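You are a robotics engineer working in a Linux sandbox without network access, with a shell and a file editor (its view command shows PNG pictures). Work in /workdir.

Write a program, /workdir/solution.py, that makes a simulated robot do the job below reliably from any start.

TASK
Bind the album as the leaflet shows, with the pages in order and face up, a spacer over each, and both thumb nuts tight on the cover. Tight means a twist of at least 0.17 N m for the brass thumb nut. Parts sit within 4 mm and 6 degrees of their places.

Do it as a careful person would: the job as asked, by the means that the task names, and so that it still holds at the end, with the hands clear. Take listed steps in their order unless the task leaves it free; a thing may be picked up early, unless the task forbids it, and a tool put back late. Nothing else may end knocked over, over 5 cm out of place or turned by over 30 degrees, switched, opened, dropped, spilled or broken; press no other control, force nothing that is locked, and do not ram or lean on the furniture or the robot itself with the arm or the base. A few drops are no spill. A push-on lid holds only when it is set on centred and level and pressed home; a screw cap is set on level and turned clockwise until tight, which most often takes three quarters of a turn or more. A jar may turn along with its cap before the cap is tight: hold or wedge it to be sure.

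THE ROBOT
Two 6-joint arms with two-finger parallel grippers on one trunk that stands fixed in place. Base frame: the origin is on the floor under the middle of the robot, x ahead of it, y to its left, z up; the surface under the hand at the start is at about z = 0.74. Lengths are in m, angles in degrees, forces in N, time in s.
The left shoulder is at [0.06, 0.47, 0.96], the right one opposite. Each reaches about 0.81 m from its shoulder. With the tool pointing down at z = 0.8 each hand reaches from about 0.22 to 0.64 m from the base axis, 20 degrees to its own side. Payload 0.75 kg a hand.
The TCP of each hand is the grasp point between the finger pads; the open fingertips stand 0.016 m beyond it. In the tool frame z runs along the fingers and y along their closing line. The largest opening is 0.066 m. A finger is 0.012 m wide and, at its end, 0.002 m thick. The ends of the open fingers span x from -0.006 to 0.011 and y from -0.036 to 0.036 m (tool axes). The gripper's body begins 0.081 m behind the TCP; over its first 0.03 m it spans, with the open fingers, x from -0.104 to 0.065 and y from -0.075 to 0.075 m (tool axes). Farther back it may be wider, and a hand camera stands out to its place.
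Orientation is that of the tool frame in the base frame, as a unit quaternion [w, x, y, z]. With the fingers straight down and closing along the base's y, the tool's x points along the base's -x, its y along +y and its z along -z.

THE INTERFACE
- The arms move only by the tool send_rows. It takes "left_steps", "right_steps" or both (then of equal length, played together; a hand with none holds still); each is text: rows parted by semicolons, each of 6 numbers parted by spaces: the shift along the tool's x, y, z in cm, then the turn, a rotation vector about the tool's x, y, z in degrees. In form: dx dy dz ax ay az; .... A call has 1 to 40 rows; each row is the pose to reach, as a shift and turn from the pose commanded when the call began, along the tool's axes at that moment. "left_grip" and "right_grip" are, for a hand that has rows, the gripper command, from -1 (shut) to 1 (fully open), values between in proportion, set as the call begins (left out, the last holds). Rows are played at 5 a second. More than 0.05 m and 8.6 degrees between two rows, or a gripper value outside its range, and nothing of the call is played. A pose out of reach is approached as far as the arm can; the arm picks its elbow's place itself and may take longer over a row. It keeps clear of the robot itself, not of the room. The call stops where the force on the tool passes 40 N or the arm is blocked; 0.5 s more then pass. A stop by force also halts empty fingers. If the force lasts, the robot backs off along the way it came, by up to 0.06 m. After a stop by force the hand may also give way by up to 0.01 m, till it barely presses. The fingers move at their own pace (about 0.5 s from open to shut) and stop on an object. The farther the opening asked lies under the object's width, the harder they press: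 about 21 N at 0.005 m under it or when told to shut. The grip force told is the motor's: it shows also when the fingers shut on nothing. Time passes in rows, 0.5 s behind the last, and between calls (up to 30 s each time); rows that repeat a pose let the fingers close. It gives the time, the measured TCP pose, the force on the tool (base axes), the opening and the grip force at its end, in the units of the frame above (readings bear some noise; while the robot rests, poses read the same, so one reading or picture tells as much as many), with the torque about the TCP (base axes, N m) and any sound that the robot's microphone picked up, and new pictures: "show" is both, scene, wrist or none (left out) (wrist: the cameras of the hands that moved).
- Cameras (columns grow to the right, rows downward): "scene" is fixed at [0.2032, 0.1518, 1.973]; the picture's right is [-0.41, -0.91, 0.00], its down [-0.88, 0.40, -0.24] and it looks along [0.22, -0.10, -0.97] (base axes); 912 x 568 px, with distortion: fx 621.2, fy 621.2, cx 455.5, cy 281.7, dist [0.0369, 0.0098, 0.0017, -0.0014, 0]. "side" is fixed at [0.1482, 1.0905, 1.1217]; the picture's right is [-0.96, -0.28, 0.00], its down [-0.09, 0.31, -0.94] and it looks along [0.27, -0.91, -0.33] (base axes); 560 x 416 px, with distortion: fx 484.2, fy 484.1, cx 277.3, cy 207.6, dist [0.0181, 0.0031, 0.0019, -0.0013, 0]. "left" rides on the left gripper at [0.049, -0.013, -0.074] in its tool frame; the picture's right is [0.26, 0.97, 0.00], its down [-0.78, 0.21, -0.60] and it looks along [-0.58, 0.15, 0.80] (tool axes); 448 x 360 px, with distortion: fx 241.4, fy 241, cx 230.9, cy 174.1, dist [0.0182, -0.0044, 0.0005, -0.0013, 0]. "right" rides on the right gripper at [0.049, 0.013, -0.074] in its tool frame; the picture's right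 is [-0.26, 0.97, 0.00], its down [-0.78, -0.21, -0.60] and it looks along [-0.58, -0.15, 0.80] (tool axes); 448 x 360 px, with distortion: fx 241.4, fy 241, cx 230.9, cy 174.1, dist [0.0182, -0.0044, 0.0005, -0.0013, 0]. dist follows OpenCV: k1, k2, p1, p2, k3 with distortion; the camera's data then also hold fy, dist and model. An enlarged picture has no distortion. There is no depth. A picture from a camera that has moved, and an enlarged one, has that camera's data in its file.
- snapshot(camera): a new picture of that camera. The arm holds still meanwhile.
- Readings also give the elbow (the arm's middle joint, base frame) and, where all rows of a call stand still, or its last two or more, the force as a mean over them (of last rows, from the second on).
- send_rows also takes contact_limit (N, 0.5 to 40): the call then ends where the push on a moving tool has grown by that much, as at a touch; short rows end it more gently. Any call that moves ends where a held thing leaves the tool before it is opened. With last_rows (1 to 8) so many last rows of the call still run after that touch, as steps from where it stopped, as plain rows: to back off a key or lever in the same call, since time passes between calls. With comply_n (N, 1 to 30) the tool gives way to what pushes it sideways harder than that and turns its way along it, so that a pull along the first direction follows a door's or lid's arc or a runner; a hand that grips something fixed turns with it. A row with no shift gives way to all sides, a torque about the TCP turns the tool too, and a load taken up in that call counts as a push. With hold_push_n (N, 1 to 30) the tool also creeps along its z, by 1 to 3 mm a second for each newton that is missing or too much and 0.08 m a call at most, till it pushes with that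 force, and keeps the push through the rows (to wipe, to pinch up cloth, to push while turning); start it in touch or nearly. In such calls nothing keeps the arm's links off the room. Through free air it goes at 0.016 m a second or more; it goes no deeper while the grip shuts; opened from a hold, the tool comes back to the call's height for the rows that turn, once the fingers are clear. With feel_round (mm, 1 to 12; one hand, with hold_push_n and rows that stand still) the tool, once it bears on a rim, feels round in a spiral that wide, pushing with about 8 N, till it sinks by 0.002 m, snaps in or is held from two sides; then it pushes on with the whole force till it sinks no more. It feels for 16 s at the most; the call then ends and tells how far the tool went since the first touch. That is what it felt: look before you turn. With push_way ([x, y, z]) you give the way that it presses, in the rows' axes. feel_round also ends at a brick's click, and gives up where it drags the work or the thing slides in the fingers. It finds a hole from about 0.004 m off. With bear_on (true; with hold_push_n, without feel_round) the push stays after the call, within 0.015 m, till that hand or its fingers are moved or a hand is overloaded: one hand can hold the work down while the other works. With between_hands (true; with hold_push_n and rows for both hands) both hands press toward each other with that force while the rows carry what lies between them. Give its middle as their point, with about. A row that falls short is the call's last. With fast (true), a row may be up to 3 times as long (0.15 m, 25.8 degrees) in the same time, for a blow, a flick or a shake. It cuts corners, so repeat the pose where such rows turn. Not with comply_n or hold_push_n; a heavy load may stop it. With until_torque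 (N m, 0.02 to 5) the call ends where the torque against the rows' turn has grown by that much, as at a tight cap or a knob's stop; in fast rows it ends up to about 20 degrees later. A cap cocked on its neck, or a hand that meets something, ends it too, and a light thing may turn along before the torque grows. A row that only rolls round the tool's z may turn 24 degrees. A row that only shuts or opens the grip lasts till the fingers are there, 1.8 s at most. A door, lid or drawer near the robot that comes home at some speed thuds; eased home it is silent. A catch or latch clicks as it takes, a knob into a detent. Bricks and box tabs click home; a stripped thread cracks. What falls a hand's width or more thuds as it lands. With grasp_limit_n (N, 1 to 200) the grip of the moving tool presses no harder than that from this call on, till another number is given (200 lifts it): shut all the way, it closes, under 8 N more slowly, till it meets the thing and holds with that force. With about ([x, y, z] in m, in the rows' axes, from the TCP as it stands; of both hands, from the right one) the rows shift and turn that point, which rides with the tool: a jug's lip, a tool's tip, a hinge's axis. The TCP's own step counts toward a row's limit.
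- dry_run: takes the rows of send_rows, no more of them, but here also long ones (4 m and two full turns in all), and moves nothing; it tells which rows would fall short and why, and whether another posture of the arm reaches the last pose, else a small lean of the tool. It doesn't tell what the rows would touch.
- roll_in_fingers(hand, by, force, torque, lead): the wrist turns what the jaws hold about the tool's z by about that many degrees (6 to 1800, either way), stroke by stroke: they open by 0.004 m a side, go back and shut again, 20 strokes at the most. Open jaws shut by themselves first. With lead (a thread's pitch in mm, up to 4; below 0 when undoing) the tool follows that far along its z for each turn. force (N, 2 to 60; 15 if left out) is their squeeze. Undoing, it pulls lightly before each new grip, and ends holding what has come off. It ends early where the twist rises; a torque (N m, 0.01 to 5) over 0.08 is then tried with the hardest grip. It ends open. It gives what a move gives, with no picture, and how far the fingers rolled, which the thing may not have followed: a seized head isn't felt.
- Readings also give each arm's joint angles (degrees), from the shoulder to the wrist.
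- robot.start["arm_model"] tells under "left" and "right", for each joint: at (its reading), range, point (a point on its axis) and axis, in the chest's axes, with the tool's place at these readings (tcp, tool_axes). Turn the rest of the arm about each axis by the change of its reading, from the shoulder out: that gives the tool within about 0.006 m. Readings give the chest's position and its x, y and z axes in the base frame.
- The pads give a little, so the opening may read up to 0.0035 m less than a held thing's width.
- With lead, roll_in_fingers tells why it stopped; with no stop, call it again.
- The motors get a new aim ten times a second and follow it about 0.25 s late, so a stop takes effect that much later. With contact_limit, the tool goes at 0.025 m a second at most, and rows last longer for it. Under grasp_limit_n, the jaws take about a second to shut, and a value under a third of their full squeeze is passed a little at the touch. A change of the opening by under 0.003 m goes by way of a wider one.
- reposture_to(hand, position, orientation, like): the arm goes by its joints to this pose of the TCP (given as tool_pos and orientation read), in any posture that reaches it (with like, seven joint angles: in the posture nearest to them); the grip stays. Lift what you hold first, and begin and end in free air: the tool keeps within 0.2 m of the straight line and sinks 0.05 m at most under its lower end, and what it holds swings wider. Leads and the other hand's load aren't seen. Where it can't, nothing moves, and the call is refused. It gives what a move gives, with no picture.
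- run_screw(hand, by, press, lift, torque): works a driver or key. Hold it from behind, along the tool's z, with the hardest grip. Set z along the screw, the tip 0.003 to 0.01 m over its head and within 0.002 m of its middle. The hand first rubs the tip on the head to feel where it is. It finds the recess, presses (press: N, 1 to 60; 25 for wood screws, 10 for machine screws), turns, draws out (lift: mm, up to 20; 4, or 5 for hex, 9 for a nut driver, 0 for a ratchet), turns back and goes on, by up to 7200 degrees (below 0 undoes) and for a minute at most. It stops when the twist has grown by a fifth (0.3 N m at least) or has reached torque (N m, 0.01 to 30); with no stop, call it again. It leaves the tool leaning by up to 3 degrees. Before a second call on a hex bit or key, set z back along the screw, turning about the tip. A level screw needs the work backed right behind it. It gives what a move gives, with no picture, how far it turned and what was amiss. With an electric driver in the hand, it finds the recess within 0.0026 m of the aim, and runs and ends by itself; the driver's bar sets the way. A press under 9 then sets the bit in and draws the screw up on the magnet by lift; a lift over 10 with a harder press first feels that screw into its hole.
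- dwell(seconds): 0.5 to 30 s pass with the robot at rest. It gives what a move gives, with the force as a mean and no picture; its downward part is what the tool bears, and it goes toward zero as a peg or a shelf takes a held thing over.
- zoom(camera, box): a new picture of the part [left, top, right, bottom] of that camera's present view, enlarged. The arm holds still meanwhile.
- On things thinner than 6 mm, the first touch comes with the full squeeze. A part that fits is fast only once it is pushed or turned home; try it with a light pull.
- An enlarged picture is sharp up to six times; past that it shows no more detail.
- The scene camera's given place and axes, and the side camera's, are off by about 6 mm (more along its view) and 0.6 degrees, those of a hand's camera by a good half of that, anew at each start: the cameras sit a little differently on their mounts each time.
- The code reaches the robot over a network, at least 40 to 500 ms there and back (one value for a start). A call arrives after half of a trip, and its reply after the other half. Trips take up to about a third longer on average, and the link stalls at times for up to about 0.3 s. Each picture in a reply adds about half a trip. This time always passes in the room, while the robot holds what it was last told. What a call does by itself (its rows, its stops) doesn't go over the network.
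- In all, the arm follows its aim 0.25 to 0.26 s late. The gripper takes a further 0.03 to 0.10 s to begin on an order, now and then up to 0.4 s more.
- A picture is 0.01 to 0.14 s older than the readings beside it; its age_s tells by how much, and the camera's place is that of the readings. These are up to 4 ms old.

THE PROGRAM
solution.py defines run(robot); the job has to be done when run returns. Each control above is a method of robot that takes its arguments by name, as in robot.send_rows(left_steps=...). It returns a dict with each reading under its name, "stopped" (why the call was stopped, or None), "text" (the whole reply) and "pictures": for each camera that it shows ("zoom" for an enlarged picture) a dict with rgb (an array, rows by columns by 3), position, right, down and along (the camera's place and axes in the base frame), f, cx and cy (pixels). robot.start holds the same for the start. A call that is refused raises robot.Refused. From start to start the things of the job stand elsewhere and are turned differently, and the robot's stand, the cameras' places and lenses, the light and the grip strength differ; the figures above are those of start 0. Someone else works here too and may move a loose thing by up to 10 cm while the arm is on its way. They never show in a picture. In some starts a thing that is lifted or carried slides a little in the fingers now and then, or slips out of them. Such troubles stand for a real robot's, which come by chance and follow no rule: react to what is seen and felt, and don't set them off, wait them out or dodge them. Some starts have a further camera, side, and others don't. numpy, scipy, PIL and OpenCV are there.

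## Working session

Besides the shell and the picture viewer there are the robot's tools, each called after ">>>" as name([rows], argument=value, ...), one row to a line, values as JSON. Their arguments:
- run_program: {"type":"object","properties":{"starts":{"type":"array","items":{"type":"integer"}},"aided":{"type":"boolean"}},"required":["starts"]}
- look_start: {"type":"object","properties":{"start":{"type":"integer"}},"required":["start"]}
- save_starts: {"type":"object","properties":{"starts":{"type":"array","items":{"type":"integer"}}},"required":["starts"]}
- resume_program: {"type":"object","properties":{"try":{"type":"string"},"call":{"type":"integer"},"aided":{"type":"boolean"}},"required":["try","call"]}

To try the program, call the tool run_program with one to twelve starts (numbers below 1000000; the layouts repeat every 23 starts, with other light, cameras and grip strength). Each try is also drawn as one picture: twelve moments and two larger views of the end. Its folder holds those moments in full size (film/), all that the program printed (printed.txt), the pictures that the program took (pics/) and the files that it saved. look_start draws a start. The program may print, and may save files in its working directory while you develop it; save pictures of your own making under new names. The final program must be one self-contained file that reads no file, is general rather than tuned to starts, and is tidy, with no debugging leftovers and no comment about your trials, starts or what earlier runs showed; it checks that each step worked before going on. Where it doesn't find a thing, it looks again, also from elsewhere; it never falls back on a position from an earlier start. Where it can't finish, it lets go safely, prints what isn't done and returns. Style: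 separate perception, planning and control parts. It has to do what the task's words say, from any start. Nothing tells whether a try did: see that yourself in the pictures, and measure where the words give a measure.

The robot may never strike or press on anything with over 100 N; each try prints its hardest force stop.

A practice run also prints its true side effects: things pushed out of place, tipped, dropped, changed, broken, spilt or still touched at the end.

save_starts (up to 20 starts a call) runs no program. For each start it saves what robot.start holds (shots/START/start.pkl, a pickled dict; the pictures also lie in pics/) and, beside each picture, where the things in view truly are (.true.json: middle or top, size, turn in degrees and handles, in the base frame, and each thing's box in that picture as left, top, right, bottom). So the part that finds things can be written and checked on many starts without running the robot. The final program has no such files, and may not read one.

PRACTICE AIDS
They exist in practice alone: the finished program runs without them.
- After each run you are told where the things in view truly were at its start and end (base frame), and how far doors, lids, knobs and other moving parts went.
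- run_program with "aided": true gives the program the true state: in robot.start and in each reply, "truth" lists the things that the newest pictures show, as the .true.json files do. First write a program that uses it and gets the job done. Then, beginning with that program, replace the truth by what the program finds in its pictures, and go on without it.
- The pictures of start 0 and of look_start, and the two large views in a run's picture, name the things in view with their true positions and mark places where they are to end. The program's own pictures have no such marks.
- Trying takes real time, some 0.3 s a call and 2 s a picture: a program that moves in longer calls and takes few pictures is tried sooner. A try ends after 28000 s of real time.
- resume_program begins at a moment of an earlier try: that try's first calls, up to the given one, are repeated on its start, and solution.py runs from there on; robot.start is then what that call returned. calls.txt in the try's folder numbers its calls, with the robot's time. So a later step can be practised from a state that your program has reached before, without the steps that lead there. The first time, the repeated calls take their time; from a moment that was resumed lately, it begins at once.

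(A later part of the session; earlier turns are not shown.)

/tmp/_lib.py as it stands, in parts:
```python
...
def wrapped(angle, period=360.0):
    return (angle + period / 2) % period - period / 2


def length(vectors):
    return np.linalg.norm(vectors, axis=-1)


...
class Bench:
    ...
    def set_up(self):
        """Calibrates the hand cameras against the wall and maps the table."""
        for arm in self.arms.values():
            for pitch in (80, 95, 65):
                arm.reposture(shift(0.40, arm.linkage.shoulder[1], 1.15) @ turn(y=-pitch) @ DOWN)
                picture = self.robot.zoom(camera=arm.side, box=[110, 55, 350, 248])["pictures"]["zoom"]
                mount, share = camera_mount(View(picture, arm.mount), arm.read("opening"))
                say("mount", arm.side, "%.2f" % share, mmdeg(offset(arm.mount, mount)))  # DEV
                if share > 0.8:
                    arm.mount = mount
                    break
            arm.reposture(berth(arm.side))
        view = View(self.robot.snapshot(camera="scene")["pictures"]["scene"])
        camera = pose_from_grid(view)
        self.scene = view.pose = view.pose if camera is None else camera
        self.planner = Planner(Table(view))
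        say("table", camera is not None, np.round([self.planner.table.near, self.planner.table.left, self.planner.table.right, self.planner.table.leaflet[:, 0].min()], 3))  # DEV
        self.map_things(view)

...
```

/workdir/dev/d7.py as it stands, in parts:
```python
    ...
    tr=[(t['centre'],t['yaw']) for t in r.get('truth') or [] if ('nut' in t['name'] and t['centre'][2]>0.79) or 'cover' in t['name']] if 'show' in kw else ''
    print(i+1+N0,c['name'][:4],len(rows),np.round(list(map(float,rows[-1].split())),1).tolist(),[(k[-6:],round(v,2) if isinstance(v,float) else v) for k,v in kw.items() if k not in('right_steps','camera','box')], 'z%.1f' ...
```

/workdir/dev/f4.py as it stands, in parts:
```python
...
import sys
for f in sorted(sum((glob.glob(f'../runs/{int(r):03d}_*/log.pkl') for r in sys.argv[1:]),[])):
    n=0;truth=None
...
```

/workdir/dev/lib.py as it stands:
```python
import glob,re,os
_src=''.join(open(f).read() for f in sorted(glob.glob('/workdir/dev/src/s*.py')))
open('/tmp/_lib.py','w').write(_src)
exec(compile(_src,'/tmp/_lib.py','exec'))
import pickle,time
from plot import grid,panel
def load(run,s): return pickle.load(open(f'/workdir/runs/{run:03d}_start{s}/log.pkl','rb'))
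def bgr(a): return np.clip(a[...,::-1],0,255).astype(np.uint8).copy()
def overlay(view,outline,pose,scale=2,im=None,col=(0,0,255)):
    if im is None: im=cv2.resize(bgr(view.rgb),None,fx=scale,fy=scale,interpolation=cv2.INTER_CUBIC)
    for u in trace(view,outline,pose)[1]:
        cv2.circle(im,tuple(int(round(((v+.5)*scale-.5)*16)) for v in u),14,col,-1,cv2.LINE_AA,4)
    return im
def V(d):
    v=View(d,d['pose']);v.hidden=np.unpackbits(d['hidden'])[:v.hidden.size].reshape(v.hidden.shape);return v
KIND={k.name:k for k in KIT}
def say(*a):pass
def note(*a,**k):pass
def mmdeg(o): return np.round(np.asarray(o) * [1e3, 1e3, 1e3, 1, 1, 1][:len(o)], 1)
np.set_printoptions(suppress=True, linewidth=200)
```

```bash
cd /workdir/dev; cat > f5.py <<'E'
# true turn of the nut in the last strokes
from lib import *
import sys
for f in sorted(sum((glob.glob(f'../runs/{int(r):03d}_*/log.pkl') for r in sys.argv[1:]),[])):
    calls=[d for t,d in pickle.load(open(f,'rb')) if t=='call']
    st=[(int(l.split()[0][1:-1]),l.split()) for l in open(f.replace('log.pkl','say.txt')) if ' stroke ' in l]
    def state(rng,p):
        for i in rng:
            if not 0<=i<len(calls): break
            c=calls[i];T=c['reply'].get('truth') or []
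            if not('show' in c['kw'] or c['name'] in('zoom','snapshot')): continue
            cov=[t for t in T if 'cover' in t['name']];N=[t for t in T if 'nut' in t['name'] and length(np.array(t['centre'][:2])-p)<.025]
            if cov and N: return N[0]['yaw']-cov[0]['yaw']
    out=[]
    for n,l in st:
        if l[2]=='0.12' and l[3]=='False': continue
        p=np.array(calls[n-1]['reply']['right_tool_pos'][:2])
        a,b=state(range(n-2,n-9,-1),p),state(range(n,n+14),p)
        out.append(f"{'F' if l[2]=='0.12' else 's'}{'' if l[3]=='True' else '!'}{l[4]}:"+('?' if a is None or b is None else '%d'%wrapped(a-b-(120 if l[2]=='0.12' else 0))if l[2]!='0.12' else '%d'%((a-b)%360)))
    print(f[8:-8],' '.join(out[:14]))
E
python f5.py 39 41
```

```text
039_start10 F213:186 s13:12 F216:201 F5:7 s5:2 s6:5 s5:?
039_start11 
039_start12 F158:161 s17:6 F201:207 s18:6 s27:12 s20:?
039_start13 
039_start14 F237:223 s21:6 F213:213 s27:10 s23:6 s31:?
039_start16 F206:191 s42:12 F209:195 s49:17 s13:14 s7:?
039_start8 
039_start9 F228:217 s9:0 F209:192 s10:10 s7:3 s10:?
041_start13 F164:169 s24:5 F189:176 s15:3 s30:7 s17:?
041_start15 F219:203 s22:26 F234:212 s13:0 s19:1 s12:?
041_start17 F226:198 s15:7 F230:201 s16:7 s14:4 s15:?
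041_start18 
041_start19 F215:201 s6:6 F212:221 s33:0 s!63:19 F24:11 s27:0 s29:?
041_start20 F236:220 s33:22 F245:236 s27:2 s34:6 s28:?
041_start21 F194:198 s11:7
041_start22 F216:214 s44:22 F131:147 s47:8 s!64:26 s31:0 s10:?
```

```bash
cd /workdir; wc -l dev/src/*.py; cat dev/build.sh; cat dev/x8.py; cat dev/devlog.py
```

```text
   216 dev/src/s0_base.py
   175 dev/src/s1_parts.py
   242 dev/src/s2_vision.py
   201 dev/src/s3_find.py
   129 dev/src/s3x_sight.py
   309 dev/src/s4_plan.py
   178 dev/src/s5_arm.py
   288 dev/src/s6_job.py
   180 dev/src/s7_bind.py
   176 dev/src/s8_nuts.py
    44 dev/src/s9_main.py
  2138 total
#!/bin/bash
cd /workdir && LC_ALL=C && cat $(ls dev/src/s*.py) dev/devlog.py dev/$1 > solution.py && python -c "import solution" && (python -m pyflakes solution.py 2>/dev/null | grep -v redefinition | head)


def run(robot):
    robot = Counted(robot); t0 = time.time()
    try:
        bench = Bench(robot)
        undone = work(bench, steps_of(bench))
        print("Not done: " + ", ".join(undone) if undone else "The album is bound.")
    except Exception:
        say(traceback.format_exc()); print(traceback.format_exc()[-600:])
    say('real', time.time() - t0)
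    save_log()


import pickle, traceback, time
LOG = []
TEXT = []
def note(tag, **kw):
    for k, v in list(kw.items()):
        if isinstance(v, View):
            kw[k] = dict(rgb=v.rgb.astype(np.uint8), f=v.focal[0], fy=v.focal[1], cx=v.centre[0], cy=v.centre[1], dist=v.dist, pose=v.pose.copy(), hidden=np.packbits(v.hidden))
    LOG.append((tag, kw))
def say(*a):
    TEXT.append('[%d] ' % CALLS[0] + ' '.join(str(x) for x in a))
def mmdeg(o):
    return np.round(np.asarray(o) * [1e3, 1e3, 1e3, 1, 1, 1][:len(o)], 1)
CALLS = [0]
class Counted:
    def __init__(self, robot): self._r = robot; self.start = robot.start; self.Refused = robot.Refused
    def __getattr__(self, name):
        f = getattr(self._r, name)
        def call(**kw):
            r = f(**kw); CALLS[0] += 1
            LOG.append(('call', dict(name=name, kw=kw, reply={k: v for k, v in r.items() if k not in ('pictures',)})))
            return r
        return call
def save_log():
    pickle.dump(LOG, open('log.pkl', 'wb'))
    open('say.txt', 'w').write('\n'.join(TEXT) + '\n')
np.set_printoptions(suppress=True, linewidth=200)
import io, sys as _sys
def _freeze(o):
    if isinstance(o, Kind): return ('Kind', o.name)
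    if isinstance(o, Counted): return ('robot',)
    if isinstance(o, type) and globals().get(o.__name__) is o: return ('class', o.__name__)
def checkpoint(tag, state):
    f = io.BytesIO(); p = pickle.Pickler(f); p.persistent_id = _freeze; p.dump(state)
    STATES[CALLS[0]] = f.getvalue(); say('CHECKPOINT', tag)
STATES = {}
def restore(folder, call, robot):
    def thaw(i):
        return robot if i[0] == 'robot' else globals()[i[1]] if i[0] == 'class' else {k.name: k for k in KIT}[i[1]]
    u = pickle.Unpickler(io.BytesIO(pickle.load(open(f'/workdir/runs/{folder}/states.pkl', 'rb'))[call])); u.persistent_load = thaw
    CALLS[0] = call
    return u.load()
_save = save_log
def save_log():
    _save(); pickle.dump(STATES, open('states.pkl', 'wb'))
```

```bash
cd /workdir; cat dev/src/s0_base.py dev/src/s1_parts.py
```

```text
"""Binds a post album with two arms.

The right arm threads every part on the posts while the left arm's camera
watches from the side. Both arms carry parts to where the right arm can work.
Poses are 4x4 matrices. A hand's pose is that of the point between its
fingertips, with the tool's axes. Lengths are in m, angles in degrees.
"""
import collections
import contextlib
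import functools
import itertools

import cv2
import numpy as np
from scipy.fft import irfft2, rfft2
from scipy.ndimage import map_coordinates
from scipy.spatial.transform import Rotation

MM = 0.001
TABLE = 0.74
UP = np.array([0.0, 0.0, 1.0])


class Trouble(Exception):
    """A step did not work."""


# =============================================================================
# Geometry
# =============================================================================

def shift(x=0.0, y=0.0, z=0.0):
    pose = np.eye(4)
    pose[:3, 3] = x, y, z
    return pose


def turn(x=0.0, y=0.0, z=0.0):
    """The pose of a rotation vector."""
    pose = np.eye(4)
    pose[:3, :3] = cv2.Rodrigues(np.radians([x, y, z]))[0]
    return pose


def flat(x, y, yaw, z=TABLE):
    return shift(x, y, z) @ turn(z=yaw)


def inverse(pose):
    return np.linalg.inv(pose)


def place_of(pose):
    return pose[:3, 3].copy()


def yaw_of(pose):
    return np.degrees(np.arctan2(pose[1, 0] - pose[0, 1], pose[0, 0] + pose[1, 1]))


def lean_of(pose):
    return np.degrees(np.arccos(min(1.0, abs(pose[2, 2]))))


def turn_of(pose):
    return Rotation.from_matrix(pose[:3, :3]).as_rotvec(degrees=True)


def carry(pose, points):
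    return np.asarray(points, float) @ pose[:3, :3].T + pose[:3, 3]


def offset(start, end):
    """Shift and rotation vector, in outer axes, that take one pose to another."""
    return np.r_[place_of(end) - place_of(start), turn_of(end @ inverse(start))]


def displaced(pose, by):
    """The pose after an offset."""
    result = turn(*by[3:]) @ pose
    result[:3, 3] = pose[:3, 3] + by[:3]
    return result


def raised(pose, height):
    return shift(z=height) @ pose


def wrapped(angle, period=360.0):
    return (angle + period / 2) % period - period / 2


def length(vectors):
    return np.linalg.norm(vectors, axis=-1)


def unit(vectors):
    return vectors / np.maximum(length(vectors), 1e-12)[..., None]


def sides_of(points):
    """Outward normals and offsets of the sides of the convex hull round points in a plane."""
    hull = cv2.convexHull(points.astype(np.float32))[:, 0].astype(float)
    sides = unit(np.roll(hull, -1, 0) - hull)
    normals = np.c_[sides[:, 1], -sides[:, 0]]
    return normals, (hull * normals).sum(1)


def distance_to(polygon, points):
    """About how far points lie outside a convex polygon; below 0 inside."""
    normals, offsets = sides_of(polygon)
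    return (points[..., :2] @ normals.T - offsets).max(-1)


DOWN = turn(y=180)


# =============================================================================
# The arms' build
# =============================================================================

TIP = shift(0.0026, 0.0, 0.016)


def rolled(hand, angle):
    """A hand's pose after a turn of its last joint."""
    return hand @ inverse(TIP) @ turn(z=angle) @ TIP


class Linkage:
    """Kinematics, sag and friction of one arm."""

    UPPER, CRANK, FORE, HAND = 0.3, 0.06, 0.3, 0.2
    LOWEST = np.array([-110.0, -60.0, 26.0, -75.0, 12.0, -173.0])
    HIGHEST = np.array([110.0, 73.0, 150.0, 75.0, 123.0, 173.0])

    def __init__(self, side):
        self.mirror = -1 if side == "left" else 1
        self.shoulder = np.array([0.06, -0.47 * self.mirror, 0.96])

    def frames(self, q):
        """The frame at each joint, and the hand's."""
        m = self.mirror
        links = (shift(*self.shoulder) @ turn(z=m * q[0]), turn(y=q[1]),
                 shift(self.CRANK, 0, self.UPPER) @ turn(y=q[2]),
                 shift(z=self.FORE) @ turn(z=m * q[3]), turn(y=q[4]), turn(z=m * q[5]),
                 shift(z=self.HAND) @ TIP)
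        return list(itertools.accumulate(links, np.matmul))

    def hand(self, q):
        return self.frames(q)[-1]

    def joints(self, hand):
        """Joint angles for one hand pose or many; too far, the elbow comes out straight."""
        wrist = hand[..., :3, :] @ np.r_[-place_of(TIP) - self.HAND * UP, 1] - self.shoulder
        x, y, z = np.moveaxis(wrist, -1, 0)
        upper, crank = np.hypot(self.CRANK, self.UPPER), np.arctan2(self.CRANK, self.UPPER)
        bend = np.arccos(np.clip((length(wrist) ** 2 - upper ** 2 - self.FORE ** 2) / (2 * upper * self.FORE), -1, 1))
        slope = np.arctan2(np.hypot(x, y), z) + np.arctan2(upper * np.sin(bend), self.FORE + upper * np.cos(bend))
        swing = np.arctan2(y, x)
        across = np.stack([-np.sin(swing), np.cos(swing), 0 * x], -1)
        along = np.stack([np.cos(swing) * np.sin(slope), np.sin(swing) * np.sin(slope), np.cos(slope)], -1)
        rest = np.stack([np.cross(across, along), across, along], -2) @ hand[..., :3, :3]
        m = self.mirror
        return np.degrees(np.stack([m * swing, slope - bend - crank, bend + crank,
                                    m * np.arctan2(rest[..., 1, 2], rest[..., 0, 2]),
                                    np.arccos(np.clip(rest[..., 2, 2], -1, 1)),
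                                    m * np.arctan2(rest[..., 2, 1], -rest[..., 2, 0])], -1))

    def slack(self, q):
        """Degrees to the nearest limit of a joint; below 0 the posture is out of reach."""
        return np.minimum(q - self.LOWEST, self.HIGHEST - q).min(-1)

    def swing(self, start, end, step=0.033):
        """Hand poses, ends included, that swing about the shoulder and keep the wrist within its range."""
        centre = self.shoulder * [1, 1, 0]
        ends = []
        for pose in (start, end):
            x, y, z = place_of(pose) - centre
            ends.append(np.r_[self.joints(pose), np.hypot(x, y), np.arctan2(y, x), z])
        rows = int(length(place_of(end) - place_of(start)) / step) + 1
        while True:
            poses = [start]
            for between in np.linspace(*ends, rows + 1)[1:-1]:
                pose = self.hand(between[:6])
                radius, bearing, z = between[6:]
                pose[:3, 3] = centre + [radius * np.cos(bearing), radius * np.sin(bearing), z]
                poses.append(pose)
            poses.append(end)
            changes = np.array([offset(a, b) for a, b in zip(poses, poses[1:])])
            excess = max(length(changes[:, :3]).max() / step, length(changes[:, 3:]).max() / 7.3)
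            if excess <= 1:
                return poses
            rows = int(rows * excess) + 1

    def axes(self, frames):
        m = self.mirror
        return np.array([m * frames[0][:3, 2], frames[1][:3, 1], frames[2][:3, 1],
                         m * frames[3][:3, 2], frames[4][:3, 1], m * frames[5][:3, 2]])

    def play(self, q):
        """Least and most that each joint comes to rest beyond its aim."""
        frames = self.frames(q)
        shoulder, _, elbow, wrist, _, _, hand = (place_of(frame) for frame in frames)
        fore = (wrist - elbow) + 0.5 * (hand - wrist)
        weights = [0 * UP, elbow - shoulder + 0.6 * fore, fore] + 2 * [hand - wrist] + [0 * UP]
        load = (self.axes(frames) * np.cross(weights, -UP)).sum(1)
        sag = load * [0, 3.3, 1.6, 3.3, 3.0, 0]
        friction = [0.27, 0.2, 0.3, 0.15, 0.12, 0.29] + abs(load) * [0, 1.45, 0.6, 0.5, 0.5, 0]
        return sag - friction, sag + friction

    def lead_for(self, q, force):
        """How far the joints' aims must lead for an upright hand to press straight down with a force in N."""
        frames = self.frames(q)
        levers = [place_of(frames[-1]) - place_of(frame) for frame in frames[:6]]
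        return (self.axes(frames) * np.cross(levers, -force * UP)).sum(1) * [0, 0.29, 0.27, 0, 0, 0]


# =============================================================================
# The parts
# =============================================================================

def box(x0, x1, y0, y1):
    return np.array([[x0, y0], [x1, y0], [x1, y1], [x0, y1]], float)


def ring(x, y, radii, corners=20, phase=0.0):
    """A polygon round a point; several radii take turns."""
    angles = np.radians(phase) + np.arange(corners) * 2 * np.pi / corners
    return [x, y] + np.resize(radii, corners)[:, None] * np.c_[np.cos(angles), np.sin(angles)]


class Outline:
    """Points along a part's edges. Corners are given in mm."""

    def __init__(self):
        self.rows = np.zeros((0, 9))
        self.rods = []

    def edge(self, start, end, spacing, side=(0, 0, 0)):
        """A straight edge; with a side, it shows only from that side."""
        start, end = np.array(start, float), np.array(end, float)
        count = max(1, int(length(end - start) / spacing))
        points = start + np.outer((np.arange(count) + 0.5) / count, end - start)
        rest = np.tile(np.r_[unit(end - start), side], (count, 1))
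        self.rows = np.r_[self.rows, np.c_[points * MM, rest]]
        return self

    def loop(self, corners, z, spacing=2.5, side=0):
        """A level polygon whose edges count from outside (side 1), from inside (-1) or always."""
        for a, b in zip(corners, np.roll(corners, -1, 0)):
            self.edge([*a, z], [*b, z], spacing, side * np.array([b[1] - a[1], a[0] - b[0], 0]))
        return self

    def rod(self, x, y, radius, heights):
        """An upright cylinder, whose flanks depend on the point of view."""
        self.rods.append((np.array([[x, y, z] for z in heights]) * MM, radius * MM))
        return self

    def seen_from(self, eye):
        points, tangents, sides = np.split(self.rows, 3, axis=1)
        facing = ((eye - points) * sides).sum(1) >= 0
        for axis, radius in self.rods:
            flank = radius * unit(np.cross(eye - axis[0], UP))
            points = np.r_[points, axis + flank, axis - flank]
            tangents = np.r_[tangents, np.tile(UP, (2 * len(axis), 1))]
            facing = np.r_[facing, np.ones(2 * len(axis), bool)]
        return points, tangents, facing


class Kind:
    """What one kind of part looks like and where it is gripped.

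    A part's frame lies on its underside, midway between its holes, with x
    away from the spine. Lengths are given in mm and kept in m.
    """

    def __init__(self, name, body, thickness, height, paint, grips, period=360):
        self.name, self.period, self.paints = name, period, [paint]
        self.body = body * MM
        self.thickness, self.height = thickness * MM, height * MM
        self.grips = [(np.array(point) * MM, way, width * MM) for point, way, width in grips]
        self.middle = np.r_[(self.body.min(0) + self.body.max(0)) / 2, 0.0]
        self.radius = length(self.body - self.middle[:2]).max()
        self.outline = Outline().loop(body, thickness, side=0 if thickness > 5 else -1).loop(body, 0, side=1)

    def with_holes(self):
        for y in POSTS:
            self.outline.loop(ring(0, y, 3.1, 12), self.thickness / MM)
        return self


POSTS = (-32, 32)
POST_TOP = 73 * MM
MAT, WOOD, BLUE, DARK = (66, 65, 63), (212, 178, 125), (55, 73, 103), (25, 22, 20)


def page(name, colour, photo, tab, ornament, ways):
    body = np.r_[box(-14, 138, -54, 54)[:2], box(138, 151, tab - 9, tab + 9), box(-14, 138, -54, 54)[2:]]
    paint = [(body, colour), (box(12.5, 62.5, -33, 41), (235, 232, 225)), (box(14.5, 60.5, -31, 4), photo[0]),
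             (box(14.5, 60.5, 4, 39), photo[1]), (ornament, WOOD)]
    grips = [((86 + out * np.cos(np.radians(way)), out * np.sin(np.radians(way)), 2), way, width)
             for way, width, out in ways]
    kind = Kind(name + " page", body, 2, 11, paint, grips).with_holes()
    kind.outline.loop(ornament, 11)
    return kind


HOUSE = np.array([[71, -15], [101, -15], [101, 5], [86, 18], [71, 5]], float)
PAGES = [
    page("orange", (238, 142, 58), ((70, 50, 80), (170, 100, 85)), -41, ring(86, 0, 16, 32),
         [(way, 32, 0) for way in range(0, 180, 20)]),
    page("green", (90, 160, 86), ((85, 115, 65), (185, 195, 210)), -20, HOUSE, [(0, 30, 0), (90, 33, 1.5)]),
    page("purple", (150, 92, 178), ((45, 40, 42), (55, 45, 48)), 0, ring(86, 0, (19, 11.5), 10, 90),
         [(way, 33, 2.5) for way in range(18, 360, 72)]),
    page("yellow", (240, 218, 75), ((130, 180, 170), (140, 180, 220)), 20, ring(86, 0, 18, 6),
         [(way, 31, 0) for way in (30, 90, 150)]),
    page("pink", (238, 155, 172), ((90, 125, 65), (180, 190, 205)), 41, ring(86, 0, (18, 16, 13, 16), 24),
         [(way, 31, 0) for way in (30, 90, 150)]),
]

BOARD, PLAQUE, LINING = box(-15.7, 139.7, -55.7, 55.7), box(44, 106, -17, 17), box(15, 135, -50, 50)
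STRIPS = box(23, 134, 32, 44.5), box(23, 134, -44.5, -32)
COVER = Kind("cover", BOARD, 5, 14, [(BOARD, BLUE), (PLAQUE, WOOD)] + [(s, (230, 140, 165)) for s in STRIPS],
             [((66, 0, 5), 90, 34)]).with_holes()
COVER.outline.loop(PLAQUE, 14).loop(STRIPS[0], 5).loop(STRIPS[1], 5)

BACK = Kind("back", BOARD, 5, 73, [(BOARD, BLUE), (LINING, (228, 215, 180))],
            [((0, y, 22), way, 5) for y in POSTS for way in range(-60, 61, 20)])
BACK.outline.loop(LINING, 5)
for post in POSTS:
    BACK.outline.rod(0, post, 2.5, range(8, 64, 4))

BAR = box(-11, 11, -54, 54)
SPACER = Kind("spacer", BAR, 9, 9, [(BAR, (175, 140, 98))] + [(ring(0, y, 3.1), DARK) for y in POSTS],
              [((0, y, 0), way, (22 + 12 * abs(np.sin(np.radians(way)))) / np.cos(np.radians(way)))
               for y in (0, -30, 30) for way in (0, -20, 20, -38, 38, -50, 50)], period=180).with_holes()
for corner in BAR:
    SPACER.outline.edge([*corner, 0.5], [*corner, 8.5], 1.0, [corner[0], 0, 0])

DISC, BORE = ring(0, 0, 12, 32), ring(0, 0, 2.65, 16)
NUT = Kind("nut", DISC, 12, 12, [(DISC, (135, 102, 42)), (BORE, DARK)],
           [((0, 0, 2), way, 24) for way in range(0, 180, 15)], period=0)
NUT.paints.append([(DISC, (255, 240, 150)), (BORE, (70, 55, 25))])
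NUT.outline = Outline().loop(DISC, 12, 1.0).loop(DISC, 3, 1.0, side=1).loop(BORE, 12)

STACK = [kind for sheet in PAGES for kind in (sheet, SPACER)] + [COVER]
KIT = [BACK] + STACK + [NUT, NUT]


def level_of(count):
    """The height of the stack with so many parts on the back."""
    return BACK.thickness + sum(kind.thickness for kind in STACK[:count])


def album_outline(count, whole):
    """The edges of the back and its posts under so many parts; if whole, also those of the parts."""
    outline = Outline().loop(BOARD, 4.7, 1.5, side=-1).loop(BOARD, 0.3, 1.5, side=1)
    for y in POSTS:
        outline.rod(0, y, 2.38, np.arange(level_of(count) / MM + 1.5, 72.5, 0.6))
        outline.loop(ring(0, y, 2.2, 12), 72.8, side=-1)
    if count == 0:
        outline.loop(LINING, 5)
    for index, kind in enumerate(STACK[:count] if whole else []):
        outline.rows = np.r_[outline.rows, kind.outline.rows + np.eye(9)[2] * level_of(index)]
    return outline


def block(kind, pose, margin):
    """The box that a part fills, grown by a margin in mm."""
    low, high = kind.body.min(0) / MM, kind.body.max(0) / MM
    return pose, (*low - margin, -margin), (*high + margin, kind.thickness / MM + margin)


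def finger_outline(opening):
    """The edges of both fingers that stand out in the hand's own camera."""
    outline = Outline()
    for side in (1, -1):
        tip = np.array([0.0, side * opening / 2 / MM, 0.0])
        inner, outer = np.array([-0.349, 0.095 * side, -1]), np.array([0.202, 0.431 * side, -1])
        heel, toe = tip + [-4.85, 0, 0], tip + [4.95, 1.93 * side, 0]
        outline.edge(tip + [-3, 0, 0], tip + [3, 0, 0], 0.6)
        outline.edge(heel + 2 * inner, heel + 20 * inner, 1.0).edge(toe + 2 * outer, toe + 14 * outer, 0.8)
    return outline


def finger_corners(opening, side):
    """Corners round one finger, in the hand's frame."""
    corners = np.array([[6, -1, 1], [-6, -1, 1], [6, 3, 1], [-6, 3, 1], [12, 9, -16], [-19, 2, -38],
                        [12, 45, -30], [0, 60, -45], [-25, 50, -60], [-29, 4, -62]])
    return (corners * MM + [0, opening / 2, 0]) * [1, side, 1]
```

```bash
cd /workdir; cat dev/src/s4_plan.py
```

```text
# =============================================================================
# Planning: grasps and reach
# =============================================================================

WORKER, WATCHER = "right", "left"
LINKAGES = {side: Linkage(side) for side in (WORKER, WATCHER)}
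WIDEST = 66 * MM
OVER_TABLE, OVER_POSTS = 0.04, 0.098
GRIPPER = np.array([[x, y, z] for x in (-0.107, 0.065) for y in (-0.075, 0.075) for z in (-0.097, -0.14)]
                   + [[0, y, 0] for y in (-0.04, 0.04)])
WRIST = np.array([[x, y, -0.097] for x in (-0.045, 0.05) for y in (-0.03, 0.03)]
                 + [[0, -0.075, -0.097], [0, 0.075, -0.097], [-0.06, 0, -0.17]])
BODY_FRONT, BODY_TOP = 0.195, 0.935


class Grasp:
    """A way to hold a part: the hand's pose in the part's frame, before and after the fingers shut."""

    def __init__(self, kind, grip, flip, tilt):
        point, way, self.width = grip
        self.tilt = tilt
        self.opening = min(WIDEST, self.width + (30 if kind is BACK else 18) * MM)
        lift = (0.7 + 5 * abs(np.sin(np.radians(tilt)))) * MM
        centring = shift(x=TIP[0, 3] if kind is NUT else 0)
        self.reach, self.hold = (shift(*point + lift * UP) @ turn(z=angle - 90 + flip) @ turn(y=tilt) @ DOWN @ centring
                                 for angle in (way, 0 if kind is SPACER else way))
        self.rough = kind is SPACER and (way != 0 or point.any())
        self.cost = (tilt / 20) ** 2 + abs(tilt) / 20
        if kind is SPACER:
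            self.cost += abs(way) / 10 + (way / 25) ** 2 + 1.5 * point.any()
        elif kind is not NUT:
            self.cost += 0.5 * abs(np.sin(np.radians(way)))


@functools.cache
def grasps_of(kind):
    return [Grasp(kind, grip, flip, tilt) for grip in kind.grips for flip in (0, 180)
            for tilt in (0, -10, 10, -18, 18, -26, 26, -33, 33, -40)]


def strain(side, hands):
    """How awkward it is to work at hand poses; infinite where they are out of reach."""
    linkage = LINKAGES[side]
    q = linkage.joints(hands)
    slack = np.minimum(linkage.slack(q), linkage.slack(linkage.joints(raised(hands, OVER_POSTS))) + 4) - 6
    cost = (2 / (1 + np.maximum(slack, 0) / 4) + (np.maximum(46 - q[..., 2], 0) / 6) ** 2
            + abs(q[..., 3]) / 60 + abs(q[..., 5]) / 200)
    return np.where(slack > 0, cost, np.inf)


def binding_grasps(kind, album):
    """The grasps with which the worker can bring a part to its place, and their costs, best first."""
    steepest = {BACK: 40, NUT: 0}.get(kind, 10)
    grasps = [grasp for grasp in grasps_of(kind) if abs(grasp.tilt) <= steepest and not grasp.rough]
    costs = strain(WORKER, raised(album, 0.01) @ np.array([grasp.hold for grasp in grasps]))
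    ways = [(cost + 2 * grasp.cost, grasp) for cost, grasp in zip(costs, grasps) if cost < np.inf]
    return sorted(ways, key=lambda way: way[0])


def berth(side):
    """Where a hand waits, out of the scene camera's and the other arm's way."""
    outward = -LINKAGES[side].mirror
    return shift(0.12, 0.78 * outward, 0.97) @ turn(z=80 * outward) @ DOWN


def overlook(side, point):
    """A hand's pose for looking down on a point of the table."""
    shoulder = LINKAGES[side].shoulder[:2]
    x, y = point[:2] - shoulder
    return (flat(*shoulder, np.degrees(np.arctan2(y, x)), TABLE + 0.17)
            @ shift(np.clip(np.hypot(x, y) - 0.06, 0.2, 0.46)) @ turn(y=8) @ DOWN)


def scan_points():
    """Hands, and points for them to look at, that cover the table."""
    return [(side, np.array([x, y * linkage.mirror])) for side, linkage in LINKAGES.items()
            for x, y in ((0.25, -0.14), (0.35, -0.06), (0.44, -0.2), (0.51, -0.38), (0.52, -0.51), (0.31, -0.4))]


def watch_pose(album):
    """Where the watching hand holds its camera to see the posts from the spine's side, and the cost."""
    linkage = LINKAGES[WATCHER]
    sight = shift(0, 0, POST_TOP - 0.012)
    camera = turn(y=90 + 35) @ shift(z=-0.28) @ turn(y=17) @ turn(z=14.85) @ shift(-0.0464, 0.013, 0.0896)
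    offsets = np.array([0, -10, 10, -20, 20, -30, 30])
    hands = np.array([album @ sight @ turn(z=angle) @ camera for angle in offsets])
    slack = linkage.slack(linkage.joints(hands)) - 8
    cost = np.where(slack > 0, 2 / (1 + np.maximum(slack, 0) / 4), 100 - slack) + (offsets / 20) ** 2
    return hands[cost.argmin()], cost.min()


# =============================================================================
# Planning: room on the table
# =============================================================================

Move = collections.namedtuple("Move", "thing side grasp pose")


def points_on(thing, sunk=0.0):
    """Points on the rim of a thing, sunk by some depth, on its ornament and along the posts of the back."""
    kind = thing.kind
    rim = Outline().loop(kind.body / MM, (thing.top - sunk) / MM, 6).rows[:, :3]
    ornament = kind.outline.rows[kind.outline.rows[:, 2] > kind.thickness + MM, :3]
    posts = [[0, y * MM, z] for y in POSTS for z in np.arange(0.02, POST_TOP + 0.005, 0.008) if kind is BACK]
    return carry(thing.pose, np.r_[rim, ornament, np.reshape(posts, (-1, 3))])


def touches(hand, opening, points, margin=5 * MM):
    """Whether the gripper comes near any of some points."""
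    x, y, z = carry(inverse(hand), points).T
    depth = -z
    fingers = ((depth > -MM) & (depth < 0.1) & (abs(y) < opening / 2 + 3 * MM + np.minimum(0.6 * depth, 0.028) + margin)
               & (x > -6 * MM - 0.37 * np.minimum(depth, 0.062) - margin)
               & (x < 6 * MM + 0.22 * np.minimum(depth, 0.05) + margin))
    body = (depth > 0.088 - margin) & (x > -0.107 - margin) & (x < 0.065 + margin) & (abs(y) < 0.075 + margin)
    return (fingers | body).any()


def gaps_to(polygon, kind, poses):
    """How far a part at each pose stays from a convex polygon."""
    def beyond(convex, points):
        normals, offsets = sides_of(convex)
        return ((points[..., :2] @ normals.T).min(1) - offsets).max(1)

    body = box(*np.c_[kind.body.min(0), kind.body.max(0)].ravel())
    ours = np.c_[body, np.zeros(4), np.ones(4)] @ poses.transpose(0, 2, 1)
    theirs = (polygon - poses[:, None, :2, 3]) @ poses[:, :2, :2]
    return np.maximum(beyond(polygon, ours), beyond(body, theirs))


def spread_out(values, slope):
    """The least sequence over the values that changes by no more than a slope, with a step to spare."""
    index = np.arange(len(values))
    apart = np.maximum(abs(index - index[:, None]) - 1, 0)
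    return np.maximum((np.array(values) - slope * apart).max(1), 0)


class Planner:
    """Chooses what to move next, how and where, among the things on the table."""

    CLEARING, REGRASP, HANDOVER = 9.0, 12.0, 30.0

    def __init__(self, table):
        self.table = table
        self.things, self.album = [], None
        self.mishaps = collections.Counter()
        sites = np.array([flat(table.near + x, y, yaw) for x in np.arange(0.07, 0.24, 0.01)
                          for y in np.arange(-0.25, -0.139, 0.01) for yaw in (-90, -80, -70, -60)])
        reach = length(sites[:, :2, 3] - LINKAGES[WORKER].shoulder[:2])
        costs = ((reach - 0.45) / 0.04) ** 2 + ((sites[:, 1, 3] + 0.21) / 0.04) ** 2 + [watch_pose(s)[1] for s in sites]
        fit = costs < costs.min() + 5
        self.sites, self.site_costs = sites[fit], costs[fit]

    @property
    def standing(self):
        """Everything on the table."""
        return self.things + ([self.album] if self.album else [])

    @property
    def site(self):
        return self.album.pose if self.album else self.sites[self.site_costs.argmin()]

    def leaflet_gap(self, points):
        """How far some points stay in front of the leaflet, which leans back."""
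        return distance_to(self.table.leaflet, points - np.outer(points[:, 2] - TABLE, [0.45, 0, 0])).min()

    def in_the_way(self, hand, grasp, thing, clouds):
        """The things that the gripper meets at a pose, or None if it meets what cannot be moved."""
        wrist = carry(hand, WRIST)
        other_post = [[0, -grasp.hold[1, 3], z] for z in np.arange(0.02, POST_TOP + 0.005, 0.008)]
        if (self.leaflet_gap(carry(hand, GRIPPER)) < 8 * MM
                or ((wrist[:, 0] < BODY_FRONT) & (wrist[:, 2] < BODY_TOP)).any()
                or thing.kind is BACK and touches(grasp.hold, grasp.opening, other_post)):
            return None
        return [other for other, points in clouds.items() if other is not thing and touches(hand, grasp.opening, points)]

    def ways_to_pick(self, side, thing, ways, fixed):
        """Of some grasps with costs, those with which an arm can take a thing: (cost, grasp, things in the way)."""
        clouds = {other: points_on(other, 12 * MM * thing.fallen)
                  for other in self.standing if length(other.middle - thing.middle) < 0.3}
        hands = thing.pose @ np.reshape([grasp.reach for _, grasp in ways], (-1, 4, 4))
        found = []
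        for (cost, grasp), hand, effort in zip(ways, hands, strain(side, hands)):
            others = self.in_the_way(hand, grasp, thing, clouds) if effort < np.inf else None
            if others is not None and not any(other in fixed for other in others):
                cost += effort + 3 * self.mishaps[grasp] + self.CLEARING * len(others)
                found.append((cost, grasp, [] if thing.fallen else others))
        return sorted(found, key=lambda way: way[0])

    def spots(self, kind):
        """Poses all over the near part of the table."""
        xs = self.table.near + np.arange(0.03, 0.42, 0.015)
        ys = np.arange(self.table.right + 0.03, self.table.left - 0.03, 0.02)
        turns = np.array([turn(z=yaw) @ shift(*-kind.middle) for yaw in range(0, 360, 30 if kind is NUT else 15)])
        return (np.array([shift(x, y, TABLE) for x in xs for y in ys])[:, None] @ turns).reshape(-1, 4, 4)

    def outlook(self, kind, poses, soon):
        """How much work is left for a part that lies at each pose; unless wanted soon, it leaves the middle free."""
        middles = poses[:, :2, :3] @ kind.middle + poses[:, :2, 3]
        outward = middles - LINKAGES[WORKER].shoulder[:2]
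        cost = self.HANDOVER + 20 * length(outward)
        near = length(outward) < 0.7
        stretched = poses[near]
        stretched[:, :2, 3] += 0.012 * unit(outward[near])
        plain = [(self.REGRASP + grasp.cost, grasp) for grasp in grasps_of(kind)
                 if grasp.tilt in (0, -18, 18) and not grasp.rough]
        for ways in (binding_grasps(kind, self.site), plain):
            for extra, grasp in ways[::len(ways) // 16 + 1]:
                cost[near] = np.minimum(cost[near], extra + strain(WORKER, stretched @ grasp.hold))
        return cost + (0 if soon else 5) * ((abs(middles[:, 1]) < 0.16) & (middles[:, 0] < 0.52))

    def best_hop(self, thing, poses, costs, fixed, may_clear):
        """The cheapest pick and place to one of some poses, and the things to clear away first."""
        kind = thing.kind
        room = (30 if kind is NUT else 20) * MM
        corners = np.c_[kind.body, 0 * kind.body[:, 0], 1 + 0 * kind.body[:, 0]] @ poses.transpose(0, 2, 1)
        free = self.table.holds(corners, 0.025 if kind in (NUT, SPACER) else 0.004).all(1)
        for polygon in [self.table.leaflet] + [other.footprint for other in fixed]:
            free &= gaps_to(polygon, kind, poses) > room + 15 * MM
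        poses, costs = poses[free], costs[free]
        others = [other for other in self.things if other is not thing and other not in fixed]
        gaps = np.reshape([gaps_to(other.footprint, kind, poses) - room - (10 * MM if other.kind is NUT else 0)
                           for other in others], (len(others), len(poses))).T
        clearing = self.CLEARING if may_clear and not thing.fallen else np.inf
        costs = (costs + length(poses[:, :2, 3] - thing.pose[:2, 3])
                 + np.where(gaps < 0, clearing, np.exp(-abs(gaps) / 0.015)).sum(1))
        options = []
        for side, linkage in LINKAGES.items():
            reach = length(poses[:, :2, :3] @ kind.middle + poses[:, :2, 3] - linkage.shoulder[:2])
            rough_costs = costs + 60 * np.maximum(reach - 0.56, 0)
            spots = np.argsort(rough_costs)[:2500]
            spots = spots[rough_costs[spots] < np.inf]
            ways = [(grasp.cost, grasp) for grasp in grasps_of(kind)]
            for cost, grasp, met in self.ways_to_pick(side, thing, ways, fixed if may_clear else self.standing)[:24]:
                totals = cost + costs[spots] + strain(side, poses[spots] @ grasp.hold)
                options += [(totals[i], side, grasp, spots[i], met) for i in np.argsort(totals)[:20] if totals[i] < np.inf]
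        clouds = {other: points_on(other) for other in self.standing}
        for _, side, grasp, spot, met in sorted(options, key=lambda option: option[0]):
            cleared = met + [other for other, gap in zip(others, gaps[spot]) if gap < 0 and other not in met]
            met = self.in_the_way(poses[spot] @ grasp.hold, grasp, thing, clouds)
            if met is not None and all(other in cleared for other in met):
                return Move(thing, side, grasp, poses[spot]), cleared
        return None, []

    def first_move(self, thing, poses=None, costs=None, fixed=(), depth=0):
        """The first move on a thing's way to a better pose: its own, or that of a thing in the way."""
        if poses is None:
            poses = self.spots(thing.kind)
            costs = self.outlook(thing.kind, poses, soon=depth == 0)
        fixed = list(fixed) + ([self.album] if self.album else [])
        for _ in range(4):
            move, others = self.best_hop(thing, poses, costs, fixed, may_clear=depth < 2)
            if not others:
                return move
            kept = fixed + [thing, Thing(thing.kind, move.pose)]
            moves = [self.first_move(other, fixed=kept, depth=depth + 1) for other in others]
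            if all(moves):
                return moves[0]
            fixed += [other for other, move in zip(others, moves) if move is None]
        return None

    def direct_move(self, kind):
        """The pick, with no pose to place at, that takes a part of a kind straight to the posts, if there is one."""
        ways = [(cost, Move(thing, WORKER, grasp, None)) for thing in self.things if thing.kind is kind is not BACK
                for cost, grasp, _ in self.ways_to_pick(WORKER, thing, binding_grasps(kind, self.site), self.standing)]
        return min(ways, key=lambda way: way[0])[1] if ways else None

    def rescue(self):
        """A move that takes a fallen thing off what it lies on, if there is one."""
        return next(filter(None, (self.first_move(thing) for thing in self.things if thing.fallen)), None)

    def next_move(self, kind):
        """The next move on the way of the back to its site, or of another kind to the posts."""
        things = sorted((thing for thing in self.things if thing.kind is kind),
                        key=lambda thing: length(thing.middle - LINKAGES[WORKER].shoulder))
        to_site = (self.first_move(thing, self.sites, self.site_costs) for thing in things if kind is BACK)
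        for move in itertools.chain([self.direct_move(kind)], to_site, map(self.first_move, things)):
            if move:
                return move
        raise Trouble(f"no {kind.name} can be reached")

    def is_site(self, move):
        return move.thing.kind is BACK and (self.sites == move.pose).all((1, 2)).any()

    def route(self, side, start, goal, load=None):
        """Hand poses from one pose to another: low over the table, clear of the posts and the leaflet.

        load holds the corners of a held part, in the hand's frame.
        """
        shape = GRIPPER if load is None else np.r_[GRIPPER, load]
        height = OVER_POSTS if load is None else OVER_TABLE + 0.1 * length(load).max()

        def lowest(pose):
            return carry(pose, shape)[:, 2].min() - TABLE

        def lift(pose):
            points = carry(pose, shape)
            low = points[points[:, 2] < TABLE + OVER_POSTS, :2]
            tall = [thing for thing in self.standing if thing.kind is BACK and not thing.held]
            near = len(low) and any(gaps_to(np.r_[low, low + MM], BACK, thing.pose[None]) < 0.04 for thing in tall)
            return OVER_POSTS - lowest(pose) if near else 0.0

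        poses = LINKAGES[side].swing(*(raised(pose, max(0.0, height - lowest(pose))) for pose in (start, goal)))
        pulls = spread_out([0.025 - self.leaflet_gap(carry(pose, shape)) for pose in poses], 0.02)
        drawn_back = [shift(x=-pull) @ pose for pull, pose in zip(pulls, poses)]
        lifts = spread_out([lift(pose) for pose in drawn_back], 0.025)
        return [raised(poses[0], lifts[0]), *map(raised, drawn_back, lifts), raised(poses[-1], lifts[-1]), goal]
```

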